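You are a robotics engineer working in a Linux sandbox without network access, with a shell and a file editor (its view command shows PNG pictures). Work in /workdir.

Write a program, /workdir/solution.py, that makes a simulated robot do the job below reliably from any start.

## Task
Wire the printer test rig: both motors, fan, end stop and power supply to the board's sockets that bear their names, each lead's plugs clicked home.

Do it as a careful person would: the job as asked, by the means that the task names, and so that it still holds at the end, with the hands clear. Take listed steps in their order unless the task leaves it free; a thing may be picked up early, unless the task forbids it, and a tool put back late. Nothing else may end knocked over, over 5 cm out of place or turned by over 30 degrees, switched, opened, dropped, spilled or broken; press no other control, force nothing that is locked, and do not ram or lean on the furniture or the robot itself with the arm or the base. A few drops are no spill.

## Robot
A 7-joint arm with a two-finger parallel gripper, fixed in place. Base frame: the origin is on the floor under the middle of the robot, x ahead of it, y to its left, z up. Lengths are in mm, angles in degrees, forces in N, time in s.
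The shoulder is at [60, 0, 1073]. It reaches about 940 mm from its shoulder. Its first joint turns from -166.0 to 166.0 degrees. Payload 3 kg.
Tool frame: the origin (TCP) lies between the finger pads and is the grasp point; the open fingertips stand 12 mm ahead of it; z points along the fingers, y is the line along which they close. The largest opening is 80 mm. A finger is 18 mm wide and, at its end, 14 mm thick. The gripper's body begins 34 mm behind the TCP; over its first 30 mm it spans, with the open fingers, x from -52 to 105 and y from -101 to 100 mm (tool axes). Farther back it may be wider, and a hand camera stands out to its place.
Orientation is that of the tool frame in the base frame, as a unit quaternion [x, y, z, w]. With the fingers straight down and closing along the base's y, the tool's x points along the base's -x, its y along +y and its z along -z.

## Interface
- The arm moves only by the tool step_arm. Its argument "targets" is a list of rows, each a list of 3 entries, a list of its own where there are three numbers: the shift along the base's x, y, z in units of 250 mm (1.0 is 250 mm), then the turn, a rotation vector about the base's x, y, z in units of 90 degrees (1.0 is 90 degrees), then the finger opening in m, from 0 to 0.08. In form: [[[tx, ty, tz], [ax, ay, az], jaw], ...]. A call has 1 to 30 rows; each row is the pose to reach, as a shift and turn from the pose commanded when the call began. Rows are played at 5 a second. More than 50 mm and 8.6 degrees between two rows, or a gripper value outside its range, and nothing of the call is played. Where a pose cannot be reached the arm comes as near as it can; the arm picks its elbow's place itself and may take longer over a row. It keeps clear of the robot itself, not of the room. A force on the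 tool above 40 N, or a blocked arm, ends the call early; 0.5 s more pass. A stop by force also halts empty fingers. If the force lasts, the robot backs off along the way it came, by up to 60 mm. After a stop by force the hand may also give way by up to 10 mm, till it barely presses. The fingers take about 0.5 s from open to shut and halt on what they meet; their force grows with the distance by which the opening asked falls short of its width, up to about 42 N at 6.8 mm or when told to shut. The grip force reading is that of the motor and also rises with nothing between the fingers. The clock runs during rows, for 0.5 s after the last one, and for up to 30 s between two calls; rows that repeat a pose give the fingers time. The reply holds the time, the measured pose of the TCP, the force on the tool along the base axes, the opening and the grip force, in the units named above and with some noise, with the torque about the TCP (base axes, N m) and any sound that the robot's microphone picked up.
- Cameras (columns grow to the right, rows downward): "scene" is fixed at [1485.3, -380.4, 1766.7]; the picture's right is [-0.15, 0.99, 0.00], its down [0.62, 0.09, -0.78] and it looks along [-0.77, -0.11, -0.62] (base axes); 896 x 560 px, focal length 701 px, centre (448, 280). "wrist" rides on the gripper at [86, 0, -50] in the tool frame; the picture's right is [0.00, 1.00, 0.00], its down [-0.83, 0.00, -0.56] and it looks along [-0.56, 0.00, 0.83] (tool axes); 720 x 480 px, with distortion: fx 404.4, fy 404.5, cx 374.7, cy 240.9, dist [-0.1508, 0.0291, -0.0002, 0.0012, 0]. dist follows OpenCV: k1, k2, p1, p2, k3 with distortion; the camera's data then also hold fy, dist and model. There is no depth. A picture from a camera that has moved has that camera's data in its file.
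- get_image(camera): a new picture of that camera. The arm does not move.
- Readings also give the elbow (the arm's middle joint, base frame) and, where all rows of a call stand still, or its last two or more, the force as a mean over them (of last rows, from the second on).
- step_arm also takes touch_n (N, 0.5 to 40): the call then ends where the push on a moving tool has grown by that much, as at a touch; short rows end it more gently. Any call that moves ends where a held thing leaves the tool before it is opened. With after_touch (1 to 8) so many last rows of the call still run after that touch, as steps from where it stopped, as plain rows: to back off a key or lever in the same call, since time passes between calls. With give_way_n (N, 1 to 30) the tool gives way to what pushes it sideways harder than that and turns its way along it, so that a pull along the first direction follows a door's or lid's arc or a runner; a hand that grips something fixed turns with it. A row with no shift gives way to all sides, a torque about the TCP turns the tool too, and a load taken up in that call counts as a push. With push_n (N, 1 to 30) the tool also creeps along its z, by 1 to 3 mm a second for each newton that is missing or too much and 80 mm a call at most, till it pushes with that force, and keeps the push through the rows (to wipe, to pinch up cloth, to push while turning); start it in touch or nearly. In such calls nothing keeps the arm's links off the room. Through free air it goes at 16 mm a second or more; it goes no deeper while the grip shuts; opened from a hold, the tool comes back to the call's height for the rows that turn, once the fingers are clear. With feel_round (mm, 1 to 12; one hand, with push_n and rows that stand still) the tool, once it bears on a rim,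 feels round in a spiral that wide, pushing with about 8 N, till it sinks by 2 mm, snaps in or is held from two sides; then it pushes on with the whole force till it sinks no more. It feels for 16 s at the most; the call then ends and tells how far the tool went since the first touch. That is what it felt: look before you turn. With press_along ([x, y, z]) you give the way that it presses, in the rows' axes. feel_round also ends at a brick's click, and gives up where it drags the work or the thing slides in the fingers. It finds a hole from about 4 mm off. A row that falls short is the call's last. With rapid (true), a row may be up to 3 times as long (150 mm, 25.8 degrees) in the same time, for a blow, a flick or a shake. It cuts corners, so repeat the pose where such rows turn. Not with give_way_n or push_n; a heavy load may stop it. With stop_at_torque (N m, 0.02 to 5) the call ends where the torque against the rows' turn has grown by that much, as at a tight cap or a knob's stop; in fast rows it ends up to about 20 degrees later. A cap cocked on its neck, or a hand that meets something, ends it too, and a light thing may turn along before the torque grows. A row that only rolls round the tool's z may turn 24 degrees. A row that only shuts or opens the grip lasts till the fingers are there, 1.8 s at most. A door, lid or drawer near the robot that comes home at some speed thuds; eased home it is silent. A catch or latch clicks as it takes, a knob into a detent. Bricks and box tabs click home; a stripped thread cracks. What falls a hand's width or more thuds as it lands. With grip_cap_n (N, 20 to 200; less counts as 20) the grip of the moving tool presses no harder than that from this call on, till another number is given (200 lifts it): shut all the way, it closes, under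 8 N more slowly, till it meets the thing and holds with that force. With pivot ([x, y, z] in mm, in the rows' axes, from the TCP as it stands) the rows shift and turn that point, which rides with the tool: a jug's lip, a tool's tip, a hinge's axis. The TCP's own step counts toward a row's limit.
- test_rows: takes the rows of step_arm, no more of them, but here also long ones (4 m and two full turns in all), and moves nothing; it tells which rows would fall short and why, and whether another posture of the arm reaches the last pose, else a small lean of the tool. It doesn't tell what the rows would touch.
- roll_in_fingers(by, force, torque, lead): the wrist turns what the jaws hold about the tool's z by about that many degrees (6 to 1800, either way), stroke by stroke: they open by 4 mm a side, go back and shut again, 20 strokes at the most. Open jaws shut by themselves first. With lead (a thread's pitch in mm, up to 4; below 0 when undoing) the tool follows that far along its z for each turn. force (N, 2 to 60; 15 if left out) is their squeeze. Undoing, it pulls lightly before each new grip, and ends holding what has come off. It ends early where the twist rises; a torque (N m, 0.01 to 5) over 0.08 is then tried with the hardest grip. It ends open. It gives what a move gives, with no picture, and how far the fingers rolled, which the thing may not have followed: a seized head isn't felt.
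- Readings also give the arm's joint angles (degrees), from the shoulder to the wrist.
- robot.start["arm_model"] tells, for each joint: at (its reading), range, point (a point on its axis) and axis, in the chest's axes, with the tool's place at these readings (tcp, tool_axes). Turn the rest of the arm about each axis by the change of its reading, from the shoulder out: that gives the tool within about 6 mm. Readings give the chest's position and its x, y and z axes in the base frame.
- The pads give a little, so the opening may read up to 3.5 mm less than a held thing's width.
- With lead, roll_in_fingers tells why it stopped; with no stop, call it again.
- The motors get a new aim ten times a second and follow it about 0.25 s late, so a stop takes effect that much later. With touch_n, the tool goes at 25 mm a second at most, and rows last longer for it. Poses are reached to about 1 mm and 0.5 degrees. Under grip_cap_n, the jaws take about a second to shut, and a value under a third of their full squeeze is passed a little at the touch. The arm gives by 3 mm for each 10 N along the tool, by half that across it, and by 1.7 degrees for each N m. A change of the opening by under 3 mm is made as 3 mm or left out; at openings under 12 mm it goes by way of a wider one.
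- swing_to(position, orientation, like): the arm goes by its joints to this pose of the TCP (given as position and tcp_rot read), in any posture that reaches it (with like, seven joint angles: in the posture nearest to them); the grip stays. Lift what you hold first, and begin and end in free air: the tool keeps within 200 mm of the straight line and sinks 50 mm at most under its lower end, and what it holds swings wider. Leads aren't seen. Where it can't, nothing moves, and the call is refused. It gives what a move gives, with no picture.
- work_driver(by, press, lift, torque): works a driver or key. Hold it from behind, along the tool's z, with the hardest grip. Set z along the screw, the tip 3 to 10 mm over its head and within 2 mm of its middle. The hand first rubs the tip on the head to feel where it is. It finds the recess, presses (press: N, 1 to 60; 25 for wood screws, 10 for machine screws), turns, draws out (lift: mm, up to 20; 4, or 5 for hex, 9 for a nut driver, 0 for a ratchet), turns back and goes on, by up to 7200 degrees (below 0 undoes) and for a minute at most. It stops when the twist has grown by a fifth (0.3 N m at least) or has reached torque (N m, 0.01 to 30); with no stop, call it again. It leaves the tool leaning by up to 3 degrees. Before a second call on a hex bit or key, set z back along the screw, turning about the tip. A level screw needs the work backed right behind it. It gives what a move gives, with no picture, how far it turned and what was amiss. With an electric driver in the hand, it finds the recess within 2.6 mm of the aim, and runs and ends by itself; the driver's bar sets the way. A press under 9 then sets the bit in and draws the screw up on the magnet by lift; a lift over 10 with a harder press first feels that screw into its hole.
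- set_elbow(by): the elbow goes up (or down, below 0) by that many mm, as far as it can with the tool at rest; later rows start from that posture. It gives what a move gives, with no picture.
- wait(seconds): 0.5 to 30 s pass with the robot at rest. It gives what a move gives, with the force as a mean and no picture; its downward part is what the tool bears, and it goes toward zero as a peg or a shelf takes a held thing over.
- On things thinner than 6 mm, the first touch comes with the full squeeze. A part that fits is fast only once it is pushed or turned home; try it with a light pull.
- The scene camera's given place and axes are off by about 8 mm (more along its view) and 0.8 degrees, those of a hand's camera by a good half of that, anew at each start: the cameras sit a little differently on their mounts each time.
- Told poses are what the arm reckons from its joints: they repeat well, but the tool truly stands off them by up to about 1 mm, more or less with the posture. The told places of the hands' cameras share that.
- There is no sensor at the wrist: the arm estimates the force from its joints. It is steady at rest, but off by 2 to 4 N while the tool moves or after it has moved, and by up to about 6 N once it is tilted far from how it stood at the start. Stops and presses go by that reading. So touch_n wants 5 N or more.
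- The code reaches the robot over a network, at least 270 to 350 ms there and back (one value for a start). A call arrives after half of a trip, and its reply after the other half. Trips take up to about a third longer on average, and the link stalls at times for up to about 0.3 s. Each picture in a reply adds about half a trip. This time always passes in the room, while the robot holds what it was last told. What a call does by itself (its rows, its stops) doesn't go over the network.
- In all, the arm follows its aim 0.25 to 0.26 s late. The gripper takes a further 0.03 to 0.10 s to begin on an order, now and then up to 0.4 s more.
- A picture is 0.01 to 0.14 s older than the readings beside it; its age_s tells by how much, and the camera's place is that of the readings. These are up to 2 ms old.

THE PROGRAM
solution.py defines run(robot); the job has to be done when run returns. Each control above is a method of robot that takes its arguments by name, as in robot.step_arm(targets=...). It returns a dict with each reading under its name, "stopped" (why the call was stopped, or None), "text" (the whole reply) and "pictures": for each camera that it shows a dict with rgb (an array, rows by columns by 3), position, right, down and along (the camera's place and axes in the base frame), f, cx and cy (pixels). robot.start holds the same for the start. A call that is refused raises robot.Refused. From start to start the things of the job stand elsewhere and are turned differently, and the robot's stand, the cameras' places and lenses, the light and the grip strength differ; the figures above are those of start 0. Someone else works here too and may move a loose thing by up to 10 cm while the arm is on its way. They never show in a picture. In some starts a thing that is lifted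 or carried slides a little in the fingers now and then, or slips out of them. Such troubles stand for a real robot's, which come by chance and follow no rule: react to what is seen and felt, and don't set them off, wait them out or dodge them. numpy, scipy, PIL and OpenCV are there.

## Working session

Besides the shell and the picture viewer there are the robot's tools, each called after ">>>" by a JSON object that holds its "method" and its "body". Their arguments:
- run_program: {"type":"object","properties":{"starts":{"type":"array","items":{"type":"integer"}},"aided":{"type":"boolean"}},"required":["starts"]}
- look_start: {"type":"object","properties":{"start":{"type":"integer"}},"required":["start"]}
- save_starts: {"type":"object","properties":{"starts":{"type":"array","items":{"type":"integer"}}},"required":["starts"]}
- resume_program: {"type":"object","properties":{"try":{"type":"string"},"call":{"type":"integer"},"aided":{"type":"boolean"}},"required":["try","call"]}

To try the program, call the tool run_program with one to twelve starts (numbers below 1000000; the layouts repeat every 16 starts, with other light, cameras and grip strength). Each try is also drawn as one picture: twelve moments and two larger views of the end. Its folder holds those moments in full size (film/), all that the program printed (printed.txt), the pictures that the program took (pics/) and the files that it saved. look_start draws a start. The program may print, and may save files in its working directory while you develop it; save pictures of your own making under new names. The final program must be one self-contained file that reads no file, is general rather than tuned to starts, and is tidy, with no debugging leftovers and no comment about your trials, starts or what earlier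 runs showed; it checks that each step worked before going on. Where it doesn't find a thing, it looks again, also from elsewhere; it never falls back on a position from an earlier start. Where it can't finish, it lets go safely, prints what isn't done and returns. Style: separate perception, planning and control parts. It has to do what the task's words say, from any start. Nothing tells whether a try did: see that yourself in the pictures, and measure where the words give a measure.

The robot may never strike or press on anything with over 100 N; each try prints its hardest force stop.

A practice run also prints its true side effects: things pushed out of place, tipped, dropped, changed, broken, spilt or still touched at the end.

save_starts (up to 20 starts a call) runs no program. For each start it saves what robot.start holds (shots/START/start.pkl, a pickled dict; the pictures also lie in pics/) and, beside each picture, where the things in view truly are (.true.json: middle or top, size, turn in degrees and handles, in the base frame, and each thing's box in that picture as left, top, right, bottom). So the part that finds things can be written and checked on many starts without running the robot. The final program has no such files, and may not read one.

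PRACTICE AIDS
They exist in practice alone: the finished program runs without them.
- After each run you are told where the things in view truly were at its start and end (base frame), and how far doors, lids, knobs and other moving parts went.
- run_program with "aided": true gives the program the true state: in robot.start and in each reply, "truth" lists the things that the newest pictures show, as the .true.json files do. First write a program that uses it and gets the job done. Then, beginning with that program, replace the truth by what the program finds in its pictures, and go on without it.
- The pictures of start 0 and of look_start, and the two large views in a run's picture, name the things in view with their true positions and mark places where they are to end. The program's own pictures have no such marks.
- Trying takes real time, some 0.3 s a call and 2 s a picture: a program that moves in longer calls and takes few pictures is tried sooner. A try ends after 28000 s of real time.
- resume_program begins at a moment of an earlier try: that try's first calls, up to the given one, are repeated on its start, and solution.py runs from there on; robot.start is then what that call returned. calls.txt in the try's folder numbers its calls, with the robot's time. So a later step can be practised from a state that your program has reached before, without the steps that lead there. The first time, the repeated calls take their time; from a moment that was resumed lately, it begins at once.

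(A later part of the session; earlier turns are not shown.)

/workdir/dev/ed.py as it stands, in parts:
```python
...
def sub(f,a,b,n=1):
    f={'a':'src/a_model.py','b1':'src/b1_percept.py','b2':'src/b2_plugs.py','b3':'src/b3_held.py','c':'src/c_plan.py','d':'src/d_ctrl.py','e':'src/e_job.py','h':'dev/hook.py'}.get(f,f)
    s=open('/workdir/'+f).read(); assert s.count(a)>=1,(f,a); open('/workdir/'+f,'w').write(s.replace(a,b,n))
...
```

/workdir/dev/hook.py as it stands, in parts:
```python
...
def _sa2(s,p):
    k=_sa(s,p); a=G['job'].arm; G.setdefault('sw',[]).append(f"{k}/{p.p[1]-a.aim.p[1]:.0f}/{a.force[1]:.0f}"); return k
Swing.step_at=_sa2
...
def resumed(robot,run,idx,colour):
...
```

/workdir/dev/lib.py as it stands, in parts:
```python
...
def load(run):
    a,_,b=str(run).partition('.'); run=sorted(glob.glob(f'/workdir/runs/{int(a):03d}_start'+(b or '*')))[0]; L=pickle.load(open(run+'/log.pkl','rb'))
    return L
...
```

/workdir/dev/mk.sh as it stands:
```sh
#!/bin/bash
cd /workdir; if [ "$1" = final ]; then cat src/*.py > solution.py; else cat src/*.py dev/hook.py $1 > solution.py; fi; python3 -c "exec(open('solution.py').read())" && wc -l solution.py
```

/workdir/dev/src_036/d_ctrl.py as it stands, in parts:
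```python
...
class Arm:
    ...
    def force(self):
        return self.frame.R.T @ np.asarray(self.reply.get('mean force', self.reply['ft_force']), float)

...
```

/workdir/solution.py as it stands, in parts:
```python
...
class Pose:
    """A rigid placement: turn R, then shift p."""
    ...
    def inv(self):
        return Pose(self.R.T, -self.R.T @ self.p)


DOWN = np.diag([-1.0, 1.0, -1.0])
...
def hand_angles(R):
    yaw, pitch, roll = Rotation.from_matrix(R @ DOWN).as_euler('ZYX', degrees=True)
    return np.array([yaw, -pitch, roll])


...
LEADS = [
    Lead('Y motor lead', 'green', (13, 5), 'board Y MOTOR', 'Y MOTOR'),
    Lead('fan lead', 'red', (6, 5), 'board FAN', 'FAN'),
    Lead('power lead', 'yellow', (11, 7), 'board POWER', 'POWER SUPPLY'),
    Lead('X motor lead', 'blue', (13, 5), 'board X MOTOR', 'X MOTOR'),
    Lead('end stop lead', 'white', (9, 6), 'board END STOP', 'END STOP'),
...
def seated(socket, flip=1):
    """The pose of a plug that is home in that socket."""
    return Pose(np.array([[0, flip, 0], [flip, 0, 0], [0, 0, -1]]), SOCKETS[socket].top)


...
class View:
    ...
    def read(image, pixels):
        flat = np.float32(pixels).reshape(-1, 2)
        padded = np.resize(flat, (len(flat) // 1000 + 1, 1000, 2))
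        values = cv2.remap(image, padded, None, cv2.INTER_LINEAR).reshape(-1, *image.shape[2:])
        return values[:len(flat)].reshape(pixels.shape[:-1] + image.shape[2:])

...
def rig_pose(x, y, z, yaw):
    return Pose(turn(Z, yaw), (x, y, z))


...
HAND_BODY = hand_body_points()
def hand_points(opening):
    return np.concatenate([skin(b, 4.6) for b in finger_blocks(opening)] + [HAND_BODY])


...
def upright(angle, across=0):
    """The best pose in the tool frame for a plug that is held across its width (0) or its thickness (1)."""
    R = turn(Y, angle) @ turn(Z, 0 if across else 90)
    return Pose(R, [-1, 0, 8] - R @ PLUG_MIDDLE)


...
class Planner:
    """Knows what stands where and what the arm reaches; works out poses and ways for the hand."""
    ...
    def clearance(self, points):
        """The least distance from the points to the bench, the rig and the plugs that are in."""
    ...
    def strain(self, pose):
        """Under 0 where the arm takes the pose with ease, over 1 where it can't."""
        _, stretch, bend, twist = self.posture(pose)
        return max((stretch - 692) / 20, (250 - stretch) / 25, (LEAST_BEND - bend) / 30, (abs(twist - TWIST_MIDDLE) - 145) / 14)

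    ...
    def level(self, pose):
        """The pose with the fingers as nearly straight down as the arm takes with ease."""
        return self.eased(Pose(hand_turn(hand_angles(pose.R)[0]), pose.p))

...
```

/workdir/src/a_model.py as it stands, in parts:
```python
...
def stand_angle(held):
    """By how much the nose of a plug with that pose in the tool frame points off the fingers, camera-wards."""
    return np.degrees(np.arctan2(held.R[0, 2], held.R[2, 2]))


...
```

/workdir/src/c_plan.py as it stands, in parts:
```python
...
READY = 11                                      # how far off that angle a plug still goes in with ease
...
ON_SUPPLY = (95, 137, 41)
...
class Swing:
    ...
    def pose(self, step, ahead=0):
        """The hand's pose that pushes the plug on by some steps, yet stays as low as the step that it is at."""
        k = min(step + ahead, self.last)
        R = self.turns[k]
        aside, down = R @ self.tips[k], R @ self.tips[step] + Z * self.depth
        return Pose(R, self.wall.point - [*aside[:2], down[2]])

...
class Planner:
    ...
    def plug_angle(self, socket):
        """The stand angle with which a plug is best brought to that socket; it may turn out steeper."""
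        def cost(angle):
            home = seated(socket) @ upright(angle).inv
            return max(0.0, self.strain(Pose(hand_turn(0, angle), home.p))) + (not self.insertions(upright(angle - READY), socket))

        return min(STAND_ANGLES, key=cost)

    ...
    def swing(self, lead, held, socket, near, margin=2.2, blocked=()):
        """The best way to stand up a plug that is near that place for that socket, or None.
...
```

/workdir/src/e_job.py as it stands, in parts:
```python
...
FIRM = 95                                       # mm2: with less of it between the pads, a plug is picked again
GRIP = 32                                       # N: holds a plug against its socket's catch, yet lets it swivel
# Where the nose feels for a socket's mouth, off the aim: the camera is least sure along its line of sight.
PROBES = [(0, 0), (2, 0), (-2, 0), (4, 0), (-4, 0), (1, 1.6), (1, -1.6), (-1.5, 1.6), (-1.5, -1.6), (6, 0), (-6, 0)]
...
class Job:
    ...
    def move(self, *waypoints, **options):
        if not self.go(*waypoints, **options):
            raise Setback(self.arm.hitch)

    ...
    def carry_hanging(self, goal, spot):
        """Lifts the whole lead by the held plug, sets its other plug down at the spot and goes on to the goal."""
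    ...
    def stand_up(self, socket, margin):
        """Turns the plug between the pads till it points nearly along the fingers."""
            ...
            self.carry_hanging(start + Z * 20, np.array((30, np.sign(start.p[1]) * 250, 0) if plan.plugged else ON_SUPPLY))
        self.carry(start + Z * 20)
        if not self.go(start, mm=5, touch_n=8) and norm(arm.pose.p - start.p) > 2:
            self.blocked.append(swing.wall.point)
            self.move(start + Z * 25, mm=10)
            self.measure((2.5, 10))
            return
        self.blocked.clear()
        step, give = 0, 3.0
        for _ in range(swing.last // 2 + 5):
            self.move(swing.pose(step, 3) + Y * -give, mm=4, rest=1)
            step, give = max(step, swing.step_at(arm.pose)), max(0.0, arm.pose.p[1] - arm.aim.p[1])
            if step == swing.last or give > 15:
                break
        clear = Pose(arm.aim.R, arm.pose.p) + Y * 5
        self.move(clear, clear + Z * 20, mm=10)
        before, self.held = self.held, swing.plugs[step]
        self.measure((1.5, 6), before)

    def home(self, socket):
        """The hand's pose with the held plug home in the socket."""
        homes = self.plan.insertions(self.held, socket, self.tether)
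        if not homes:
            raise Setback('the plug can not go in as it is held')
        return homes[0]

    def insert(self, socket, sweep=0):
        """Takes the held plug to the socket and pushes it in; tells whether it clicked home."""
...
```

```bash
cd /workdir; cat dev/sb.sh dev/pr.sh; grep -n "swing\|held\|wall\|took" runs/043_start25/printed.txt | head -40; echo; grep -n "swing\|held\|wall\|took" runs/043_start30/printed.txt | head -30
```

```text
#!/bin/bash
# sb.sh RUN : setbacks and stops of all starts
for d in /workdir/runs/$(printf %03d $1)_start*; do echo "== $(basename $d) stand_ups $(grep -c stand_up $d/printed.txt) inserts $(grep -c '] insert' $d/printed.txt) t $(tail -1 $d/calls.log | awk '{for(i=1;i<=NF;i++) if($i ~ /^[0-9]+\.[0-9]$/){print $i; exit}}')"
awk '/^\[[0-9]+\|/{step=$0} /lead:|^Not|^All|^Stop|^The|Error|Enough$|stopped|SHORT|pop|thud|state|REFUSED|crossing/{if(step!=last){print step; last=step} print "    " $0}' $d/printed.txt | sed -E 's/ +/ /g; s/\[ /[/g; s/ \]/]/g; s/stopped in row ([0-9]+): (.{25}).*/STOP\1 \2/' | cut -c1-120 | head -${2:-30}; done
#!/bin/bash
# pr.sh RUN START from to [pattern to drop]
f=$(ls -d /workdir/runs/$(printf %03d $1)_start$2)/printed.txt
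awk -v a=${3:-0} -v b=${4:-99999} '/^\[[0-9]+\|/{split(substr($1,2),x,"|"); n=x[1]+0} n>=a&&n<=b' $f | grep -v -E "${5:-walls|mouth|took|probes|^  File|^    [a-z~ ]*[a-z~^]}" | sed -E 's/ +/ /g; s/\[ /[/g; s/ \]/]/g; s/stopped in row ([0-9]+): (.{25}).*/STOP\1 \2/' | cut -c1-130
8:   took w 15.2 f 30.5 off [-0.3  0.4  0. ]
9:   #9 held [3.6 6.1] 93 sc 0.63 w 15 exp [2.8 7.1] 89 true [2.  5.9] [92, 88]
11:   wall ([83.0, -28.0, 60.0], 42, 5.1, 21)
13:   swing 3/3/5 3/6/9 3/9/14 3/12/20 3/14/22 4/16/25
14:   #11 held [4.9 5.5] 90 sc 0.74@90 0.74@90 w 15 exp [2.8 6.7] 78 true [1.8 6.2] [88, -4]
16:   wall ([83.0, -28.0, 60.0], 42, 5.2, 20)
17:   swing 4/1/0 4/4/3 5/7/7 5/11/15 5/14/20 6/16/23
18:   #12 held [1.8 7.3] 80 sc 0.72@80 0.73@80 w 15 exp [3.5 6.6] 66 true [1.4 6.7] [80, 2]
20:   wall ([83.0, -28.0, 60.0], 36, 3.6, 18)
21:   swing 2/4/3 2/7/10 2/10/14 2/13/18 3/15/23
22:   #13 held [1.7 7.2] 78 sc 0.83@78 0.82@78 w 15 exp [1.  7.5] 68 true [1.  6.7] [77, -5]
23:Y motor lead: the plug can not go in as it is held
31:   took w 15.2 f 29.4 off [-0.4  0.9 -0. ]
32:   #19 held [2.4 6.7] 77 sc 0.83 w 15 exp [2.2 6.9] 77 true [1.4 5.9] [78, 102]
34:   wall ([83.0, -28.0, 60.0], 36, 5.6, 17)
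36:   swing 1/5/7 1/9/13 1/12/16 1/15/22 2/16/24
37:   #21 held [2. 7.] 75 sc 0.84@75 0.83@75 w 15 exp [1.9 6.9] 70 true [2.  6.5] [75, -3]
39:   wall ([83.0, -28.0, 60.0], 31, 4.9, 16)
40:   swing 2/4/4 2/8/12 2/11/17 2/14/22 5/13/21 11/9/14 15/6/10 16/5/10
41:   #22 held [-5.3  9. ] 21 sc 0.62@21 0.52@25 w 15 exp [-3.2  7.9] 11 true [-4.7  7.8] [20, 14]
44:   #24 held [-4.4  8.5] 21 sc 0.70 w 15 exp [-5.3  9. ] 21 true [-5.8  8.7] [22, 20]
51:   took w 15.2 f 30.3 off [-0.2  0.3  0.5]
52:   #29 held [4.3 9.1] 54 sc 0.78 w 15 exp [2.1 8.5] 56 true [4.2 8.5] [55, 125]
54:   wall ([83.0, -28.0, 60.0], 37, 6.0, 9)
55:   swing 0/7/11 1/10/15 7/5/6 8/5/7 8/6/7 9/5/8
56:   #30 held [ 0.2 10.3] 25 sc 0.66@25 0.66@25 w 15 exp [ 0.5 10.1] 19 true [0.2 9.5] [26, 24]
58:   #31 held [0.7 9.9] 24 sc 0.60 w 15 exp [ 0.2 10.3] 25 true [-0.5  9.9] [26, 24]
67:   took w 15.2 f 29.3 off [-0.1  0.9  0.5]
68:   #36 held [3.5 8. ] 94 sc 0.59 w 15 exp [2.5 7.8] 89 true [1.9 7.3] [93, 87]
70:   wall ([56.0, 164.0, 41.0], 42, 6.0, 21)
71:   swing 2/4/4 2/7/10 2/9/14 2/12/19 3/14/22 4/15/23
72:   #37 held [3.9 7.6] 86 sc 0.69@86 0.71@86 w 15 exp [2.4 8.5] 78 true [1.5 8.2] [83, 1]
74:   wall ([56.0, 164.0, 41.0], 42, 6.0, 19)
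75:   swing 4/2/3 4/6/8 4/9/13 4/12/19 6/13/19 11/10/15 16/6/9 19/4/6
76:   #38 held [-5.3 10.3] 19 sc 0.73@19 0.30@86 w 15 exp [-2.9  9.6] 11 true [-5.8  9.1] [18, 16]
79:   #40 held [-5.6 10.6] 18 sc 0.74 w 15 exp [-5.3 10.3] 19 true [-7.5  9.9] [20, 18]
86:   took w 15.2 f 31.4 off [-0.6  0.9  0.8]
87:   #45 held [4.1 6.9] 81 sc 0.58 w 15 exp [1.9 7.5] 83 true [2.2 6.3] [81, 99]
89:   wall ([63.0, -94.0, 24.0], 42, 6.0, 16)
90:     [238] [ 63.1 -80.6  58.2] F [-1.6 -3.1 -2.4] w 0.0 2.8 stopped in row 5: the held thing left the tool; the commanded pose is  

8:   took w 15.1 f 34.2 off [ 0.3  0.4 -0.5]
9:   #10 held [3.2 6.6] 92 sc 0.65 w 15 exp [3.2 6.7] 89 true [1.8 6.4] [91, 89]
11:   wall ([83.0, -28.0, 60.0], 42, 5.1, 19)
13:   swing 2/4/8 2/7/14 2/10/18 2/12/22 2/15/24 4/16/25
14:   #12 held [2.5 7.1] 83 sc 0.74@83 0.73@83 w 15 exp [2.3 7.1] 77 true [2.6 6.4] [83, 1]
16:   wall ([83.0, -28.0, 60.0], 42, 4.7, 17)
17:   swing 2/4/8 2/8/13 2/11/19 2/14/23 3/17/27
18:   #13 held [2.2 7.2] 80 sc 0.81@80 0.79@80 w 15 exp [1.8 7.4] 72 true [2.1 6.6] [79, 1]
20:   wall ([83.0, -28.0, 60.0], 36, 3.8, 16)
21:   swing 2/4/9 2/8/14 2/11/20 2/14/24 2/17/27
22:   #14 held [2.  7.3] 80 sc 0.81@80 0.81@80 w 15 exp [1.7 7.4] 72 true [2.5 6.6] [79, -11]
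23:Y motor lead: the plug can not go in as it is held
33:   took w 15.3 f 34.3 off [ 0.1 -0.6  1.5]
34:   #19 held [ 5.  10.5] 85 sc 0.55 w 15 exp [ 3.7 10.7] 87 true [ 4.9 10. ] [86, -38]
36:   wall ([83.0, -28.0, 60.0], 42, 5.6, 17)
38:   swing 1/6/12 1/9/15 4/8/16 8/7/13 12/4/9 14/4/9 17/4/8
39:   #21 held [-2.4 12.5] 14 sc 0.57@14 0.55@42 w 15 exp [-2.8 13.1] 19 true [-1.3 11.8] [38, 12]
42:   #23 held [-2.8 12.8] 16 sc 0.57 w 15 exp [-2.4 12.5] 14 true [-2.5 12. ] [16, 12]
49:   took w 15.1 f 33.8 off [ 0.5 -0.8  1.1]
50:   #28 held [4.4 7.9] 84 sc 0.68 w 15 exp [3.8 8.1] 84 true [4.3 8.2] [85, 95]
52:   wall ([83.0, -28.0, 60.0], 42, 5.6, 16)
53:   swing 1/5/9 2/7/13 2/11/19 3/13/22 5/14/24 11/9/17 15/6/12 16/6/11
54:   #29 held [-2.2 10.5] 29 sc 0.63@29 0.63@29 w 15 exp [-1.2 10. ] 23 true [-1.6  9.3] [31, 27]
56:   #30 held [-1.7 10.1] 27 sc 0.60 w 15 exp [-2.2 10.5] 29 true [-3.5 10.5] [31, 27]
65:   took w 15.3 f 34.1 off [ 0.6 -0.6  0.4]
66:   #35 held [7.2 7.6] 91 sc 0.64 w 15 exp [3.2 7.9] 89 true [6.5 7.3] [90, 90]
68:   wall ([56.0, 164.0, 41.0], 42, 6.0, 18)
69:   swing 1/5/11 2/7/16 4/9/18 7/8/18 10/8/16 14/5/12 17/4/10 18/4/9
70:   #36 held [ 0.4 10.4] 23 sc 0.83@23 0.30@91 w 15 exp [ 0.3 10.9] 19 true [0.1 9.9] [28, 22]
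73:   #38 held [ 0.7 10. ] 22 sc 0.66 w 15 exp [ 0.4 10.4] 23 true [-0.9 10. ] [24, 22]
```

```bash
cd /workdir; cat dev/x12.py; cat dev/x11.py; cat dev/ed.py; grep -h "   rig" runs/04[03]_start*/printed.txt
```

```text
def _run(robot):
    job=resumed(robot,'040_start16',7,'green'); a=job.arm; plan=job.plan
    views,plugs=job.find_loose()
    plug=max(plugs,key=lambda p:p.p[1]) if WHICH=='A' else min(plugs,key=lambda p:p.p[1])
    grasp=plan.grasp(plug,leads_near(views,plug),'board Y MOTOR',[])
    job.travel(grasp.pose + grasp.approach * -APPROACH, a.aim.p[2], jaw=grasp.opening)
    job.take(grasp.pose, grasp.width, grasp.held); job.move(a.aim+Z*30,mm=15)
    met=crossing(views,job.lead,plug)
    def snap(t): a.picture('scene'); print(t,len(LOG)-1,a.pose.p,'red',[t[0] for t in _truth('red')],'green',[t[0] for t in _truth('green')])
    for z in (100,160,220,300):
        job.go(plan.level(Pose(a.aim.R,[*met[:2],z])),mm=15); snap(z)
DOTS=0; WHICH='B'
def _run(robot):
    job=resumed(robot,'036_start15',44,'yellow'); job.lane=320
    a=job.arm
    def snap(t):
        a.picture(); print(t,len(LOG), [t[0] for t in _truth('yellow')], a.pose.p,hand_angles(a.pose.R))
    a.follow([Pose(a.aim.R,a.pose.p)]); a.follow([],jaw=30.8,rest=1)
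    job.go(a.aim + a.aim.R[:, 2] * -25, mm=12)
    p=a.aim.p+Z*25
    job.go(Pose(hand_turn(-9,0),p), mm=30,jaw=80); snap('level')
    job.go(Pose(hand_turn(-9,0,30),p)); snap('roll+')
    job.go(Pose(hand_turn(-9,0,-30),p)); snap('roll-')
    job.go(Pose(hand_turn(-9,0,0),p+Z*60)); snap('up')
DOTS=0
import re
def sub(f,a,b,n=1):
    f={'a':'src/a_model.py','b1':'src/b1_percept.py','b2':'src/b2_plugs.py','b3':'src/b3_held.py','c':'src/c_plan.py','d':'src/d_ctrl.py','e':'src/e_job.py','h':'dev/hook.py'}.get(f,f)
    s=open('/workdir/'+f).read(); assert s.count(a)>=1,(f,a); open('/workdir/'+f,'w').write(s.replace(a,b,n))
def between(f,a,b,new):
    f={'a':'src/a_model.py','b1':'src/b1_percept.py','b2':'src/b2_plugs.py','b3':'src/b3_held.py','c':'src/c_plan.py','d':'src/d_ctrl.py','e':'src/e_job.py','h':'dev/hook.py'}.get(f,f)
    s=open('/workdir/'+f).read(); i=s.index(a); j=s.index(b,i) if b else len(s); open('/workdir/'+f,'w').write(s[:i]+new+s[j:])
   rig [613.6  -5.2 879.8] 0.11 mount [-0.5  1.1 -1.5] [0.27, 0.22, -0.08] [0.9599999785423279, 1.0, 1.0399999618530273]
   rig [ 499.5 -365.8  879.4] -45.11 mount [ 0.   1.5 -6.8] [0.66, -0.05, -0.22] [0.9900000095367432, 0.9900000095367432, 1.0199999809265137]
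   rig [ 512.7 -105.1  880.4] -0.03 mount [0.4 0.5 3.1] [-0.13, -0.31, -0.02] [0.9800000190734863, 1.0099999904632568, 1.0099999904632568]
   rig [ 614.2 -104.8  880.6] -0.04 mount [-3.4  0.3 -5.8] [-0.34, 0.27, 0.32] [0.9399999976158142, 1.0099999904632568, 1.0499999523162842]
   rig [613.2 -54.5 881. ] 0.11 mount [ 1.2  2.8 -0.6] [-0.02, 0.32, 0.19] [0.9700000286102295, 1.0, 1.0299999713897705]
   rig [ 563.6 -106.1  879.4] -0.25 mount [-0.6  0.9 -0. ] [-0.32, 0.03, -0.32] [1.0, 1.0, 1.0]
   rig [662.6  94.4 879.4] -0.11 mount [-0.3 -2.8  3.4] [-0.48, 0.61, 0.4] [0.9900000095367432, 1.0, 1.0099999904632568]
   rig [ 663.  -103.8  879.5] -0.01 mount [ 0.4 -0.3  2.4] [0.11, -0.33, -0.09] [0.9900000095367432, 1.0, 1.0099999904632568]
   rig [714.3  -5.5 880.2] -0.16 mount [ 6.6 -0.7  1.6] [-0.15, -0.24, 0.02] [0.9700000286102295, 1.0, 1.0199999809265137]
   rig [613.3  -6.2 880.8] 0.03 mount [ 0.  -1.9 -5.8] [0.6, 0.09, 0.01] [0.9700000286102295, 1.0099999904632568, 1.0299999713897705]
   rig [ 664.4 -105.4  880.1] 0.0 mount [1.  0.8 2.6] [0.09, -0.47, -0.71] [1.0, 0.9900000095367432, 1.0099999904632568]
   rig [513.8  -4.1 880.7] -0.03 mount [ 0.5 -3.8  4.8] [0.06, 0.25, -0.21] [0.9800000190734863, 0.9900000095367432, 1.0299999713897705]
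   rig [ 561.7 -104.9  879.7] 0.07 mount [-1.8 -0.7  1.7] [-0.0, -0.02, 0.19] [0.9700000286102295, 1.0099999904632568, 1.0199999809265137]
   rig [613.4  46.  880. ] -0.1 mount [ 0.6 -0.8 -9.8] [-0.31, 0.19, 0.0] [0.949999988079071, 1.0099999904632568, 1.0399999618530273]
   rig [561.9  96.6 878.8] 0.21 mount [-2.4  1.3  8.1] [0.04, 0.09, -0.68] [0.9800000190734863, 1.0, 1.0299999713897705]
   rig [612.   45.5 879.5] -0.03 mount [ 0.2  0.3 -4.9] [-0.01, 0.22, -0.3] [0.9399999976158142, 1.0099999904632568, 1.0499999523162842]
   rig [712.1  95.3 879.8] -0.06 mount [-5.5 -4.3 -8.3] [-0.11, -0.1, 0.19] [0.949999988079071, 1.0199999809265137, 1.0399999618530273]
   rig [ 501.3 -366.8  880.1] -45.18 mount [ 0.5 -0.4 10.2] [0.21, -0.03, -0.24] [0.9800000190734863, 1.0, 1.0199999809265137]
```

```bash
cd /workdir; cp -r src dev/src_043; cd dev; python3 - <<'E'
from ed import *
sub('e',"""GRIP = 32                                       # N: holds a plug against its socket's catch, yet lets it swivel
""","""GRIP, EASY_GRIP = 32, 20                        # N: holds a plug against its socket's catch; lets a stiff one swivel
""")
sub('e',"""        step, give = 0, 3.0
        for _ in range(swing.last // 2 + 5):
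            self.move(swing.pose(step, 3) + Y * -give, mm=4, rest=1)
""","""        step, give = 0, 3.0
        for _ in range(swing.last // 2 + 5):
            self.move(swing.pose(step, 3) + Y * -give, mm=4, rest=1, grip_cap_n=EASY_GRIP if give > 8.5 else GRIP)
""")
sub('e',"""        self.move(clear, clear + Z * 20, mm=10)
        before""","""        self.move(clear, clear + Z * 20, mm=10, grip_cap_n=GRIP)
        before""")
sub('h',"{a.force[1]:.0f}\")","{a.force[1]:.0f}/{a.reply['grip_force']:.0f}\")")
E
cd ..; sed -n 1,14p runs/043_start25/printed.txt; sed -n 1,14p runs/043_start30/printed.txt; python3 - <<'E'
import pickle
for s in (25,30):
    L=pickle.load(open(f'/workdir/runs/043_start{s}/log.pkl','rb'))
    print([(i,e['n'],e['step']) for i,e in enumerate(L[:14])])
E
sed -n 28,42p runs/043_start25/calls.txt | cut -c1-150;  sed -n 26,40p runs/043_start25/calls.log | cut -c1-150
```

```text
[0|0] find_rig green 
   rig [ 561.7 -104.9  879.7] 0.07 mount [-1.8 -0.7  1.7] [-0.0, -0.02, 0.19] [0.9700000286102295, 1.0099999904632568, 1.0199999809265137]
[10|14] pick green board Y MOTOR
   #7 plug [ 79.4 287.    5.6] dir -169 dip 1 roll 0 sc 0.92 err [-1.7  0.1 -0. ] 1
   #7 plug [ 71.  334.3   5.7] dir -170 dip 2 roll 2 sc 0.91 err [-1.1  0.4  0.1] 2
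   grasp [10.5 -0.   0. ] [ 82.4 287.6  13. ] open 28 w 16.0 cost 1.5 others 72
   grasp [10.4 -0.   0. ] [ 74.  334.8  13. ] open 29 w 16.0 cost 1.5 others 118
   took w 15.2 f 30.5 off [-0.3  0.4  0. ]
   #9 held [3.6 6.1] 93 sc 0.63 w 15 exp [2.8 7.1] 89 true [2.  5.9] [92, 88]
[23|36] stand_up green board Y MOTOR
   wall ([83.0, -28.0, 60.0], 42, 5.1, 21)
   #10 hanging [ 2.7 27.8  0. ]
   swing 3/3/5 3/6/9 3/9/14 3/12/20 3/14/22 4/16/25
   #11 held [4.9 5.5] 90 sc 0.74@90 0.74@90 w 15 exp [2.8 6.7] 78 true [1.8 6.2] [88, -4]
[0|0] find_rig green 
   rig [712.1  95.3 879.8] -0.06 mount [-5.5 -4.3 -8.3] [-0.11, -0.1, 0.19] [0.949999988079071, 1.0199999809265137, 1.0399999618530273]
[12|51] pick green board Y MOTOR
   #8 plug [ -2.5 353.2   5.6] dir 173 dip 0 roll 3 sc 0.94 err [-0.6  0.5  0.1] 1
   #8 plug [ -8.  305.5   5.9] dir 173 dip 0 roll 1 sc 0.94 err [-1.1  0.9  0.3] 1
   grasp [-6.9 -0.   0. ] [  0.4 352.8  13. ] open 29 w 16.0 cost 2.8 others 98
   grasp [-6.5 -0.   0. ] [ -5.  305.1  13. ] open 28 w 16.0 cost 1.5 others 205
   took w 15.1 f 34.2 off [ 0.3  0.4 -0.5]
   #10 held [3.2 6.6] 92 sc 0.65 w 15 exp [3.2 6.7] 89 true [1.8 6.4] [91, 89]
[25|72] stand_up green board Y MOTOR
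   wall ([83.0, -28.0, 60.0], 42, 5.1, 19)
   #11 hanging [-4.6 16.3  0. ]
   swing 2/4/8 2/7/14 2/10/18 2/12/22 2/15/24 4/16/25
   #12 held [2.5 7.1] 83 sc 0.74@83 0.73@83 w 15 exp [2.3 7.1] 77 true [2.6 6.4] [83, 1]
[(0, 2, 'find_rig green '), (1, 4, 'find_rig green '), (2, 6, 'find_rig green '), (3, 8, 'find_rig green '), (4, 10, 'find_rig green '), (5, 12, 'pick green board Y MOTOR'), (6, 14, 'pick green board Y MOTOR'), (7, 16, 'pick green board Y MOTOR'), (8, 18, 'pick green board Y MOTOR'), (9, 23, 'pick green board Y MOTOR'), (10, 25, 'stand_up green board Y MOTOR'), (11, 36, 'stand_up green board Y MOTOR'), (12, 46, 'stand_up green board Y MOTOR'), (13, 55, 'stand_up green board Y MOTOR')]
[(0, 2, 'find_rig green '), (1, 4, 'find_rig green '), (2, 6, 'find_rig green '), (3, 8, 'find_rig green '), (4, 10, 'find_rig green '), (5, 12, 'find_rig green '), (6, 14, 'pick green board Y MOTOR'), (7, 16, 'pick green board Y MOTOR'), (8, 18, 'pick green board Y MOTOR'), (9, 20, 'pick green board Y MOTOR'), (10, 25, 'pick green board Y MOTOR'), (11, 28, 'stand_up green board Y MOTOR'), (12, 39, 'stand_up green board Y MOTOR'), (13, 48, 'stand_up green board Y MOTOR')]
28 52.7 s step_arm
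29 54.3 s step_arm
30 55.7 s step_arm
31 57.0 s step_arm
32 58.2 s step_arm
33 59.5 s step_arm
34 60.7 s step_arm
35 62.5 s step_arm
36 62.9 s get_image
37 65.7 s step_arm
38 67.4 s step_arm
39 69.0 s step_arm
40 70.5 s step_arm
41 71.7 s step_arm
42 72.9 s step_arm
38 stand_up green board Y MOTOR 67.4 4 8 [ 82.7 -10.7  71.9] [90.  41.9 -0. ] F [-0.9 -1.7 -0.5] 15.2 29.3 [ -31.   26.   10.  104.   36.   72. -130.]
39 stand_up green board Y MOTOR 69.0 4  [ 83.  -19.1  71.4] [90.3 42.  -0.1] F [-0.1  0.3  1.5] 15.2 29.1 [ -32.   26.   10.  103.   36.   73. -130.] 
40 stand_up green board Y MOTOR 70.5 3  [ 82.8 -19.4  73.8] [90.2 42.2  0.1] F [-0.6  3.  -1.3] 15.2 29.6 [ -32.   26.   10.  103.   36.   73. -130.] 
41 stand_up green board Y MOTOR 71.7 2  [ 82.9 -19.5  74. ] [90.3 42.4  0.1] F [-2.2  7.4  0.5] 15.2 29.7 [ -32.   26.   10.  103.   36.   74. -130.] 
42 stand_up green board Y MOTOR 72.9 2  [ 83.1 -19.4  74. ] [90.1 41.7  0.4] F [ 0.3 15.5 -2.8] 15.2 29.5 [ -32.   26.   10.  103.   35.   73. -129.] 
43 stand_up green board Y MOTOR 74.2 2  [ 83.3 -19.9  74.5] [90.3 42.   0.5] F [ 0.2 20.2 -0.3] 15.2 29.2 [ -32.   26.   10.  102.   35.   74. -129.] 
44 stand_up green board Y MOTOR 75.4 2  [ 83.4 -21.5  75.1] [90.3 42.1  0.4] F [ 0.6 22.9  1.8] 15.2 29.2 [ -32.   27.   10.  102.   35.   74. -130.] 
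45 stand_up green board Y MOTOR 77.2 5  [ 83.  -16.4  95.6] [89.8 40.8  0.1] F [-0.  -1.3 -2.1] 15.2 29.6 [ -31.   24.   10.  103.   35.   74. -128.] 
47 stand_up green board Y MOTOR 80.5 1  [ 82.7 -14.5  94.4] [89.9 35.9 -0.2] F [-0.3 -1.1 -1.5] 15.2 29.8 [ -30.   22.   10.  105.   32.   70. -126.] 
48 stand_up green board Y MOTOR 82.1 4 8 [ 82.9 -14.9  74.4] [90.  35.9 -0.2] F [-0.6 -1.9  0.6] 15.2 29.6 [ -29.   24.   10.  106.   32.   68. -127.]
49 stand_up green board Y MOTOR 83.8 4  [ 82.9 -19.9  74.2] [90.2 36.2 -0.2] F [-1.4  3.3 -1.1] 15.2 29.6 [ -30.   24.    9.  105.   32.   69. -127.] 
50 stand_up green board Y MOTOR 85.0 2  [ 82.8 -20.1  74.3] [90.4 36.5 -0.1] F [-1.3  9.5 -2. ] 15.2 29.5 [ -30.   24.   10.  105.   32.   69. -128.] 
51 stand_up green board Y MOTOR 86.2 2  [ 83.  -20.2  74.4] [90.3 36.7  0.1] F [-2.9 14.3 -1.4] 15.2 29.3 [ -30.   24.   10.  104.   32.   70. -128.] 
52 stand_up green board Y MOTOR 87.5 2  [ 83.3 -20.3  74.3] [90.4 36.8  0.1] F [-2.  18.  -0.9] 15.2 30.2 [ -30.   25.   10.  104.   32.   70. -128.] 
53 stand_up green board Y MOTOR 88.7 2  [ 83.4 -21.2  74.5] [90.6 37.2  0. ] F [-1.8 23.   0.3] 15.2 29.6 [ -30.   25.   10.  104.   32.   70. -128.] 
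```

```bash
cd /workdir; cat > dev/x14.py <<'E'
def _run(robot):
    job=resumed(robot,RUN,IDX,'green'); a=job.arm; plan=job.plan
    job.lane=300
    for m in (2.2,3,4):
        if stand_angle(job.held) > plan.plug_angle('board Y MOTOR') + READY: job.stand_up('board Y MOTOR',m)
    print(a.reply['grip_force'])
    job.carry_hanging(job.home('board Y MOTOR') + Z * 20, np.array(ON_SUPPLY))
    print(job.insert('board Y MOTOR'))
DOTS=0; RUN='043_start25'; IDX=9
E
dev/mk.sh dev/x14.py
```

```text
1984 solution.py
```

>>> {"method": "resume_program", "body": {"try": "043_start25", "call": 23, "aided": true}}

```text
start 25: the program ran to its end; ended at 120 s after 45 calls; force stops 0; side effects: none; picture: runs/046_start25/film.png
truly, at the start (base frame, mm): green motor lead middle [709.0, 219.0, 883.0]; green plug middle [633.0, 229.0, 885.0], turned -80.0 degrees; green plug middle [642.0, 182.0, 885.0], turned -80.0 degrees; red fan lead middle [626.0, 108.0, 883.0]; red plug middle [570.0, 160.0, 885.0], turned -115.0 degrees; red plug middle [550.0, 116.0, 885.0], turned -115.0 degrees; yellow power lead middle [603.0, -334.0, 883.0]; yellow plug middle [526.0, -332.0, 885.0], turned -74.0 degrees; yellow plug middle [539.0, -378.0, 885.0], turned -74.0 degrees; white switch lead middle [696.0, -405.0, 883.0]; white plug middle [620.0, -392.0, 885.0], turned -82.0 degrees; white plug middle [627.0, -440.0, 885.0], turned -82.0 degrees; blue motor lead middle [725.0, -535.0, 883.0]; blue plug middle [659.0, -497.0, 885.0], turned -102.0 degrees; blue plug middle [649.0, -544.0, 885.0], turned -102.0 degrees; wire brush middle [790.0, 140.0, 900.0], turned -87.0 degrees
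truly, at the end (base frame, mm): green motor lead middle [636.0, -65.0, 935.0]; green plug middle [651.0, 32.0, 927.0], turned -171.0 degrees; green plug middle [564.0, -72.0, 915.0], turned -90.0 degrees; red fan lead middle [626.0, 109.0, 883.0]; red plug middle [570.0, 160.0, 885.0], turned -114.0 degrees; red plug middle [550.0, 116.0, 885.0], turned -115.0 degrees; yellow power lead middle [603.0, -334.0, 883.0]; yellow plug middle [526.0, -332.0, 885.0], turned -74.0 degrees; yellow plug middle [539.0, -378.0, 885.0], turned -74.0 degrees; white switch lead middle [696.0, -405.0, 883.0]; white plug middle [620.0, -392.0, 885.0], turned -82.0 degrees; white plug middle [627.0, -440.0, 885.0], turned -82.0 degrees; blue motor lead middle [725.0, -535.0, 883.0]; blue plug middle [659.0, -497.0, 885.0], turned -102.0 degrees; blue plug middle [649.0, -544.0, 885.0], turned -102.0 degrees; glass wash jar middle [790.0, -80.0, 925.0], turned -90.0 degrees
truly, parts that move: frame corner screw turns from 0 (shut) to 1440 (open) degrees: 0 at the start, 0 to 0 on the way, 0 at the end
[0|36] stand_up green board Y MOTOR
   wall ([83.0, -28.0, 60.0], 42, 5.1, 21)
   #0 hanging [ 3.1 27.9  0. ]
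   swing 3/3/3/30 3/6/7/30 3/9/11/30 5/11/14/19 7/11/15/20 14/6/7/20 14/9/12/37 19/4/8/19 20/5/8/37 20/5/8/36 21/5/8/37
   #1 held [-6.2 10.3] 27 sc 0.69@27 0.30@93 w 15 exp [-2.6  7.9] 11 true [-5.   8.2] [24, 10]
[18|69] stand_up green board Y MOTOR
   wall ([83.0, -28.0, 60.0], 23, 6.0, 4)
   swing 1/5/10/37 3/7/12/37 4/7/12/37
   #2 held [-6.7  9. ] 8 sc 0.62@8 0.57@11 w 15 exp [-8.   9.9] 11 true [-6.9  8.5] [26, 8]
37.4
   #3 hanging [16.2 -5.7  0. ]
[28|94] insert green board Y MOTOR
   #4 held [-8.3 10.1] 10 sc 0.66 w 15 exp [-6.7  9. ] 8 true [-8.2  8.1] [8, 8]
   mouth [0. 0. 0.]
   probes [5.3, 4.8, 5.5] -> [2. 0.] hand [0.2 9.8 0. ]
   push 5.0/4 4.1/8 4.0/11 2.6/11 1.9/14 -1.4/7 True grip 37.6
True
cpu 4 
.
```

```bash
cd /workdir; cd dev; python3 - <<'E'
from ed import *
sub('e',"""        step, give = 0, 3.0
        for _ in range(swing.last // 2 + 5):
            self.move(swing.pose(step, 3) + Y * -give, mm=4, rest=1, grip_cap_n=EASY_GRIP if give > 8.5 else GRIP)
""","""        step, give, grip = 0, 3.0, GRIP
        for _ in range(swing.last // 2 + 5):
            grip = EASY_GRIP if give > 8.5 else grip
            self.move(swing.pose(step, 3) + Y * -give, mm=4, rest=1, grip_cap_n=grip)
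""")
E
cd ..; dev/mk.sh final; python3 - <<'E'
exec(open('/workdir/solution.py').read())
np.set_printoptions(precision=1,suppress=True,linewidth=200)
for rig in [(712,95,0),(714,-5,0),(663,95,0),(613,46,0),(500,-366,-45),(513,-105,0)]:
    F=rig_pose(rig[0],rig[1],880,rig[2]); pl=Planner(F.inv([60,0,1073+333-333]))
    print(rig)
    for y in (270,310,380):
        print('  y',y,[ (x,round(pl.strain(pl.level(Pose(DOWN,[x,y,305]))),1),round(pl.strain(pl.level(Pose(DOWN,[x,y,205]))),1)) for x in (107,77,47,17,-13)])
E
grep -n "shoulder" src/e_job.py | head -3; python3 -c "
import pickle; s=pickle.load(open('/workdir/shots/1/start.pkl','rb')); print(s['chest position'], s['arm_model']['point'][1])"; dev/pr.sh 43 30 45 80
```

```text
1838 solution.py
(712, 95, 0)
  y 270 [(107, np.float64(-0.2), np.float64(-0.4)), (77, np.float64(-0.2), np.float64(-0.4)), (47, np.float64(-0.7), np.float64(-0.2)), (17, np.float64(-0.4), np.float64(-0.7)), (-13, np.float64(-0.1), np.float64(-0.4))]
  y 310 [(107, np.float64(0.1), np.float64(-0.1)), (77, np.float64(-0.6), np.float64(-0.1)), (47, np.float64(-0.5), np.float64(-0.0)), (17, np.float64(-0.3), np.float64(-0.5)), (-13, np.float64(-0.7), np.float64(-0.2))]
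  y 380 [(107, np.float64(1.8), np.float64(0.6)), (77, np.float64(0.5), np.float64(-0.1)), (47, np.float64(-0.1), np.float64(-0.2)), (17, np.float64(-0.6), np.float64(-0.1)), (-13, np.float64(-0.3), np.float64(-0.6))]
(714, -5, 0)
  y 270 [(107, np.float64(-0.6), np.float64(-0.1)), (77, np.float64(-0.5), np.float64(-0.7)), (47, np.float64(-0.2), np.float64(-0.5)), (17, np.float64(-0.7), np.float64(-1.1)), (-13, np.float64(-0.4), np.float64(-1.9))]
  y 310 [(107, np.float64(-0.6), np.float64(-0.1)), (77, np.float64(-0.5), np.float64(-0.0)), (47, np.float64(-0.3), np.float64(-0.6)), (17, np.float64(-0.0), np.float64(-0.3)), (-13, np.float64(-0.4), np.float64(-1.6))]
  y 380 [(107, np.float64(-0.5), np.float64(-0.1)), (77, np.float64(-0.5), np.float64(-0.1)), (47, np.float64(-0.4), np.float64(-0.6)), (17, np.float64(-0.1), np.float64(-0.4)), (-13, np.float64(-0.5), np.float64(-0.1))]
(663, 95, 0)
  y 270 [(107, np.float64(-0.2), np.float64(-0.5)), (77, np.float64(-0.7), np.float64(-0.2)), (47, np.float64(-0.4), np.float64(-0.7)), (17, np.float64(-0.0), np.float64(-1.2)), (-13, np.float64(-0.4), np.float64(-1.9))]
  y 310 [(107, np.float64(-0.1), np.float64(-0.3)), (77, np.float64(-0.6), np.float64(-0.1)), (47, np.float64(-0.3), np.float64(-0.5)), (17, np.float64(-0.6), np.float64(-0.2)), (-13, np.float64(-0.2), np.float64(-1.4))]
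  y 380 [(107, np.float64(-0.2), np.float64(-0.4)), (77, np.float64(-0.2), np.float64(-0.3)), (47, np.float64(-0.6), np.float64(-0.1)), (17, np.float64(-0.3), np.float64(-0.6)), (-13, np.float64(-0.6), np.float64(-0.2))]
(613, 46, 0)
  y 270 [(107, np.float64(-0.2), np.float64(-0.6)), (77, np.float64(-0.7), np.float64(-1.9)), (47, np.float64(-1.1), np.float64(-1.9)), (17, np.float64(-2.2), np.float64(-1.8)), (-13, np.float64(-2.2), np.float64(-1.7))]
  y 310 [(107, np.float64(-0.2), np.float64(-0.5)), (77, np.float64(-0.6), np.float64(-1.0)), (47, np.float64(-0.2), np.float64(-1.9)), (17, np.float64(-1.3), np.float64(-1.8)), (-13, np.float64(-2.3), np.float64(-1.8))]
  y 380 [(107, np.float64(-0.1), np.float64(-0.3)), (77, np.float64(-0.5), np.float64(-0.0)), (47, np.float64(-0.1), np.float64(-0.4)), (17, np.float64(-0.4), np.float64(-1.6)), (-13, np.float64(-0.6), np.float64(-1.9))]
(500, -366, -45)
  y 270 [(107, np.float64(-0.2), np.float64(-0.5)), (77, np.float64(-0.6), np.float64(-1.0)), (47, np.float64(-0.3), np.float64(-1.9)), (17, np.float64(-1.4), np.float64(-1.8)), (-13, np.float64(-2.2), np.float64(-1.8))]
  y 310 [(107, np.float64(-0.2), np.float64(-0.4)), (77, np.float64(-0.6), np.float64(-0.1)), (47, np.float64(-0.2), np.float64(-1.4)), (17, np.float64(-0.5), np.float64(-1.9)), (-13, np.float64(-1.7), np.float64(-1.8))]
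  y 380 [(107, np.float64(-0.0), np.float64(-0.2)), (77, np.float64(-0.4), np.float64(-0.7)), (47, np.float64(-0.1), np.float64(-0.4)), (17, np.float64(-0.4), np.float64(-0.7)), (-13, np.float64(-0.7), np.float64(-1.9))]
(513, -105, 0)
  y 270 [(107, np.float64(-2.1), np.float64(-1.6)), (77, np.float64(-2.1), np.float64(-1.6)), (47, np.float64(-2.0), np.float64(-1.6)), (17, np.float64(-2.0), np.float64(-1.5)), (-13, np.float64(-2.0), np.float64(-1.5))]
  y 310 [(107, np.float64(-2.1), np.float64(-1.7)), (77, np.float64(-2.1), np.float64(-1.6)), (47, np.float64(-2.1), np.float64(-1.6)), (17, np.float64(-2.0), np.float64(-1.5)), (-13, np.float64(-2.0), np.float64(-1.5))]
  y 380 [(107, np.float64(-2.2), np.float64(-1.7)), (77, np.float64(-2.1), np.float64(-1.7)), (47, np.float64(-2.1), np.float64(-1.6)), (17, np.float64(-2.1), np.float64(-1.6)), (-13, np.float64(-2.0), np.float64(-1.6))]
27:        self.shoulder = np.add(robot.start['chest position'], robot.start['arm_model']['point'][1])
28:        self.plan = Planner(self.shoulder)
107:        """The shoulder winds up over many moves; this sets it straight again, high above the rig."""
[0.1, 0.0, 1072.9] [60.0, 0.0, 0.0]
[48|112] stand_up green board Y MOTOR
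 wall ([83.0, -28.0, 60.0], 36, 3.8, 16)
 swing 2/4/9 2/8/14 2/11/20 2/14/24 2/17/27
 #14 held [2. 7.3] 80 sc 0.81@80 0.81@80 w 15 exp [1.7 7.4] 72 true [2.5 6.6] [79, -11]
Y motor lead: the plug can not go in as it is held
[58|128] put_down green 
 [59] [105.6 361.7 303.8] F [-1.1 3.3 -0.6] w 15.1 33.8 SHORT 
Y motor lead: while putting it down, a pose is out of reach
 [61] [105.8 361.2 304.4] F [-1.9 2.8 -0.2] w 23.1 0.1 thud
[61|137] pick green board Y MOTOR
 #17 plug [70.2 279.2 9.3] dir 163 dip 26 roll 9 sc 0.92 err [0.2 0.6 -1.5] 5
 #17 plug [115. 379. 7.] dir 135 dip -5 roll 39 sc 0.92 err [-1.9 -1.4 1.5] 6
 grasp [-7. 24. -8.] [69.1 280.3 19.5] open 33 w 16.0 cost 10.2 others 766
 grasp None
 #19 held [5. 10.5] 85 sc 0.55 w 15 exp [3.7 10.7] 87 true [4.9 10.] [86, -38]
[74|158] stand_up green board Y MOTOR
 wall ([83.0, -28.0, 60.0], 42, 5.6, 17)
 #20 hanging [0.3 -4. 0.]
 swing 1/6/12 1/9/15 4/8/16 8/7/13 12/4/9 14/4/9 17/4/8
 #21 held [-2.4 12.5] 14 sc 0.57@14 0.55@42 w 15 exp [-2.8 13.1] 19 true [-1.3 11.8] [38, 12]
 #22 hanging [1.8 11.7 0.]
```

```bash
cd /workdir; python3 - <<'E'
exec(open('/workdir/solution.py').read())
F=rig_pose(613,0,880,0); pl=Planner(F.inv([60,0,1073]))
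def row(s):
    out=[]
    for ang in range(-10,41,5):
        best=[]
        for flip in (1,-1):
            pose=seated(s,flip)@upright(ang).inv
            if abs(hand_angles(pose.R)[0])>90: continue
            best.append(f"{pl.clearance(pose(HAND_BODY)):5.1f}/{pl.clearance(pose(hand_points(19)[:-len(HAND_BODY)])):4.1f}")
        out.append(best[0])
    print(f'{s:15}',pl.plug_angle(s),*out)
print(' '*18,*[f'{a:10}' for a in range(-10,41,5)])
for l in LEADS:
    for s in (l.board,l.device):
        row(s); pl.plugged.add(s)
print('all in')
for l in LEADS:
    for s in (l.board,l.device):
        pl.plugged.discard(s); row(s); pl.plugged.add(s)
E
```

```text
                          -10         -5          0          5         10         15         20         25         30         35         40
board Y MOTOR   13  21.0/ 4.7  23.2/ 5.3  25.2/ 6.0  26.2/ 5.4  27.4/ 4.5  28.7/ 3.6  30.0/ 2.8  30.0/ 2.1  30.0/ 1.5  24.9/ 1.0  14.4/ 0.5
Y MOTOR         21  30.0/ 4.7  30.0/ 5.3  30.0/ 6.0  30.0/ 5.4  30.0/ 4.5  30.0/ 3.6  30.0/ 2.8  30.0/ 2.1  30.0/ 1.5  30.0/ 1.0  30.0/ 0.5
board FAN       13  17.3/ 0.5  20.9/ 0.5  21.0/ 0.5  21.1/ 0.5  21.0/ 0.6  20.9/ 0.6  21.1/ 0.5  21.6/ 1.5  22.3/ 1.5  23.0/ 1.0  14.4/ 0.5
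FAN             21  -4.7/ 4.7  -1.3/ 5.3  -4.3/ 6.0  -3.1/ 5.4   0.6/ 4.5   4.4/ 3.6   8.2/ 2.8  12.2/ 2.1  16.1/ 1.5  14.9/ 1.0  10.7/ 0.5
board POWER     17  21.0/ 0.5  20.9/ 0.5  21.0/ 0.5  21.1/ 0.5  21.0/ 0.6  20.9/ 0.6  21.1/ 0.5  21.6/ 1.5  22.3/ 1.5  23.0/ 1.0  14.4/ 0.5
POWER SUPPLY    21  30.0/ 4.7  30.0/ 5.3  30.0/ 6.0  30.0/ 5.4  30.0/ 4.5  30.0/ 3.6  30.0/ 2.8  30.0/ 2.1  30.0/ 1.5  30.0/ 1.0  30.0/ 0.5
board X MOTOR   17  14.8/ 4.7  19.6/ 5.3  21.0/ 6.0  21.1/ 5.4  21.0/ 4.5  20.9/ 3.6  21.1/ 2.8  21.6/ 2.1  22.3/ 1.5  23.0/ 1.0  14.4/ 0.5
X MOTOR         21  21.1/ 4.7  20.9/ 5.3  21.0/ 6.0  21.1/ 5.4  21.0/ 4.5  20.9/ 3.6  21.1/ 2.8  21.6/ 2.1  22.3/ 1.5  21.8/ 1.0  18.1/ 0.5
board END STOP  13  14.8/ 0.5  19.6/ 0.5  21.0/ 0.5  21.1/ 0.5  21.0/ 0.6  20.9/ 0.6  21.1/ 0.5  21.6/ 1.5  22.3/ 1.5  23.0/ 1.0  14.4/ 0.5
END STOP        17  19.7/ 4.7  19.6/ 5.3  19.8/ 6.0  19.9/ 5.4  19.8/ 4.5  19.9/ 3.6  20.3/ 2.8  21.0/ 2.1  21.8/ 1.5  22.3/ 1.0  13.2/ 0.5
all in
board Y MOTOR   13   1.0/ 0.5   1.1/ 0.5   1.0/ 0.5   1.0/ 0.5   2.7/ 0.6   6.4/ 0.6  10.2/ 0.5  14.2/ 1.5  18.1/ 1.5  21.9/ 1.0  14.4/ 0.5
Y MOTOR         21  21.1/ 4.7  20.9/ 5.3  21.0/ 6.0  21.1/ 5.4  21.0/ 4.5  20.9/ 3.6  21.1/ 2.8  21.6/ 2.1  22.3/ 1.5  23.0/ 1.0  23.6/ 0.5
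board FAN       13  17.3/ 0.5  20.9/ 0.5  21.0/ 0.5  21.1/ 0.5  21.0/ 0.6  20.9/ 0.6  21.1/ 0.5  21.6/ 1.5  22.3/ 1.5  23.0/ 1.0  14.4/ 0.5
FAN             21  -4.7/ 4.7  -1.3/ 5.3  -4.3/ 6.0  -3.1/ 5.4   0.6/ 4.5   4.4/ 3.6   8.2/ 2.8  12.2/ 2.1  16.1/ 1.5  14.9/ 1.0  10.7/ 0.5
board POWER     17  -0.7/ 0.5   0.6/ 0.5  -0.7/ 0.5  -0.7/ 0.5   2.5/ 0.6   6.3/ 0.6  10.2/ 0.5  14.1/ 1.5  18.1/ 1.5  21.9/ 1.0  14.4/ 0.5
POWER SUPPLY    21  30.0/ 4.7  30.0/ 5.3  30.0/ 6.0  30.0/ 5.4  30.0/ 4.5  30.0/ 3.6  30.0/ 2.8  30.0/ 2.1  30.0/ 1.5  30.0/ 1.0  30.0/ 0.5
board X MOTOR   17  14.8/ 0.5  19.6/ 0.5  21.0/ 0.5  21.1/ 0.5  21.0/ 0.6  20.9/ 0.6  21.1/ 0.5  21.6/ 1.5  22.3/ 1.5  23.0/ 1.0  14.4/ 0.5
X MOTOR         21  21.1/ 4.7  20.9/ 5.3  21.0/ 6.0  21.1/ 5.4  21.0/ 4.5  20.9/ 3.6  21.1/ 2.8  21.6/ 2.1  22.3/ 1.5  21.8/ 1.0  18.1/ 0.5
board END STOP  13  14.8/ 0.5  19.6/ 0.5  21.0/ 0.5  21.1/ 0.5  21.0/ 0.6  20.9/ 0.6  21.1/ 0.5  21.6/ 1.5  22.3/ 1.5  23.0/ 1.0  14.4/ 0.5
END STOP        17  19.7/ 4.7  19.6/ 5.3  19.8/ 6.0  19.9/ 5.4  19.8/ 4.5  19.9/ 3.6  20.3/ 2.8  21.0/ 2.1  21.8/ 1.5  22.3/ 1.0  13.2/ 0.5
```

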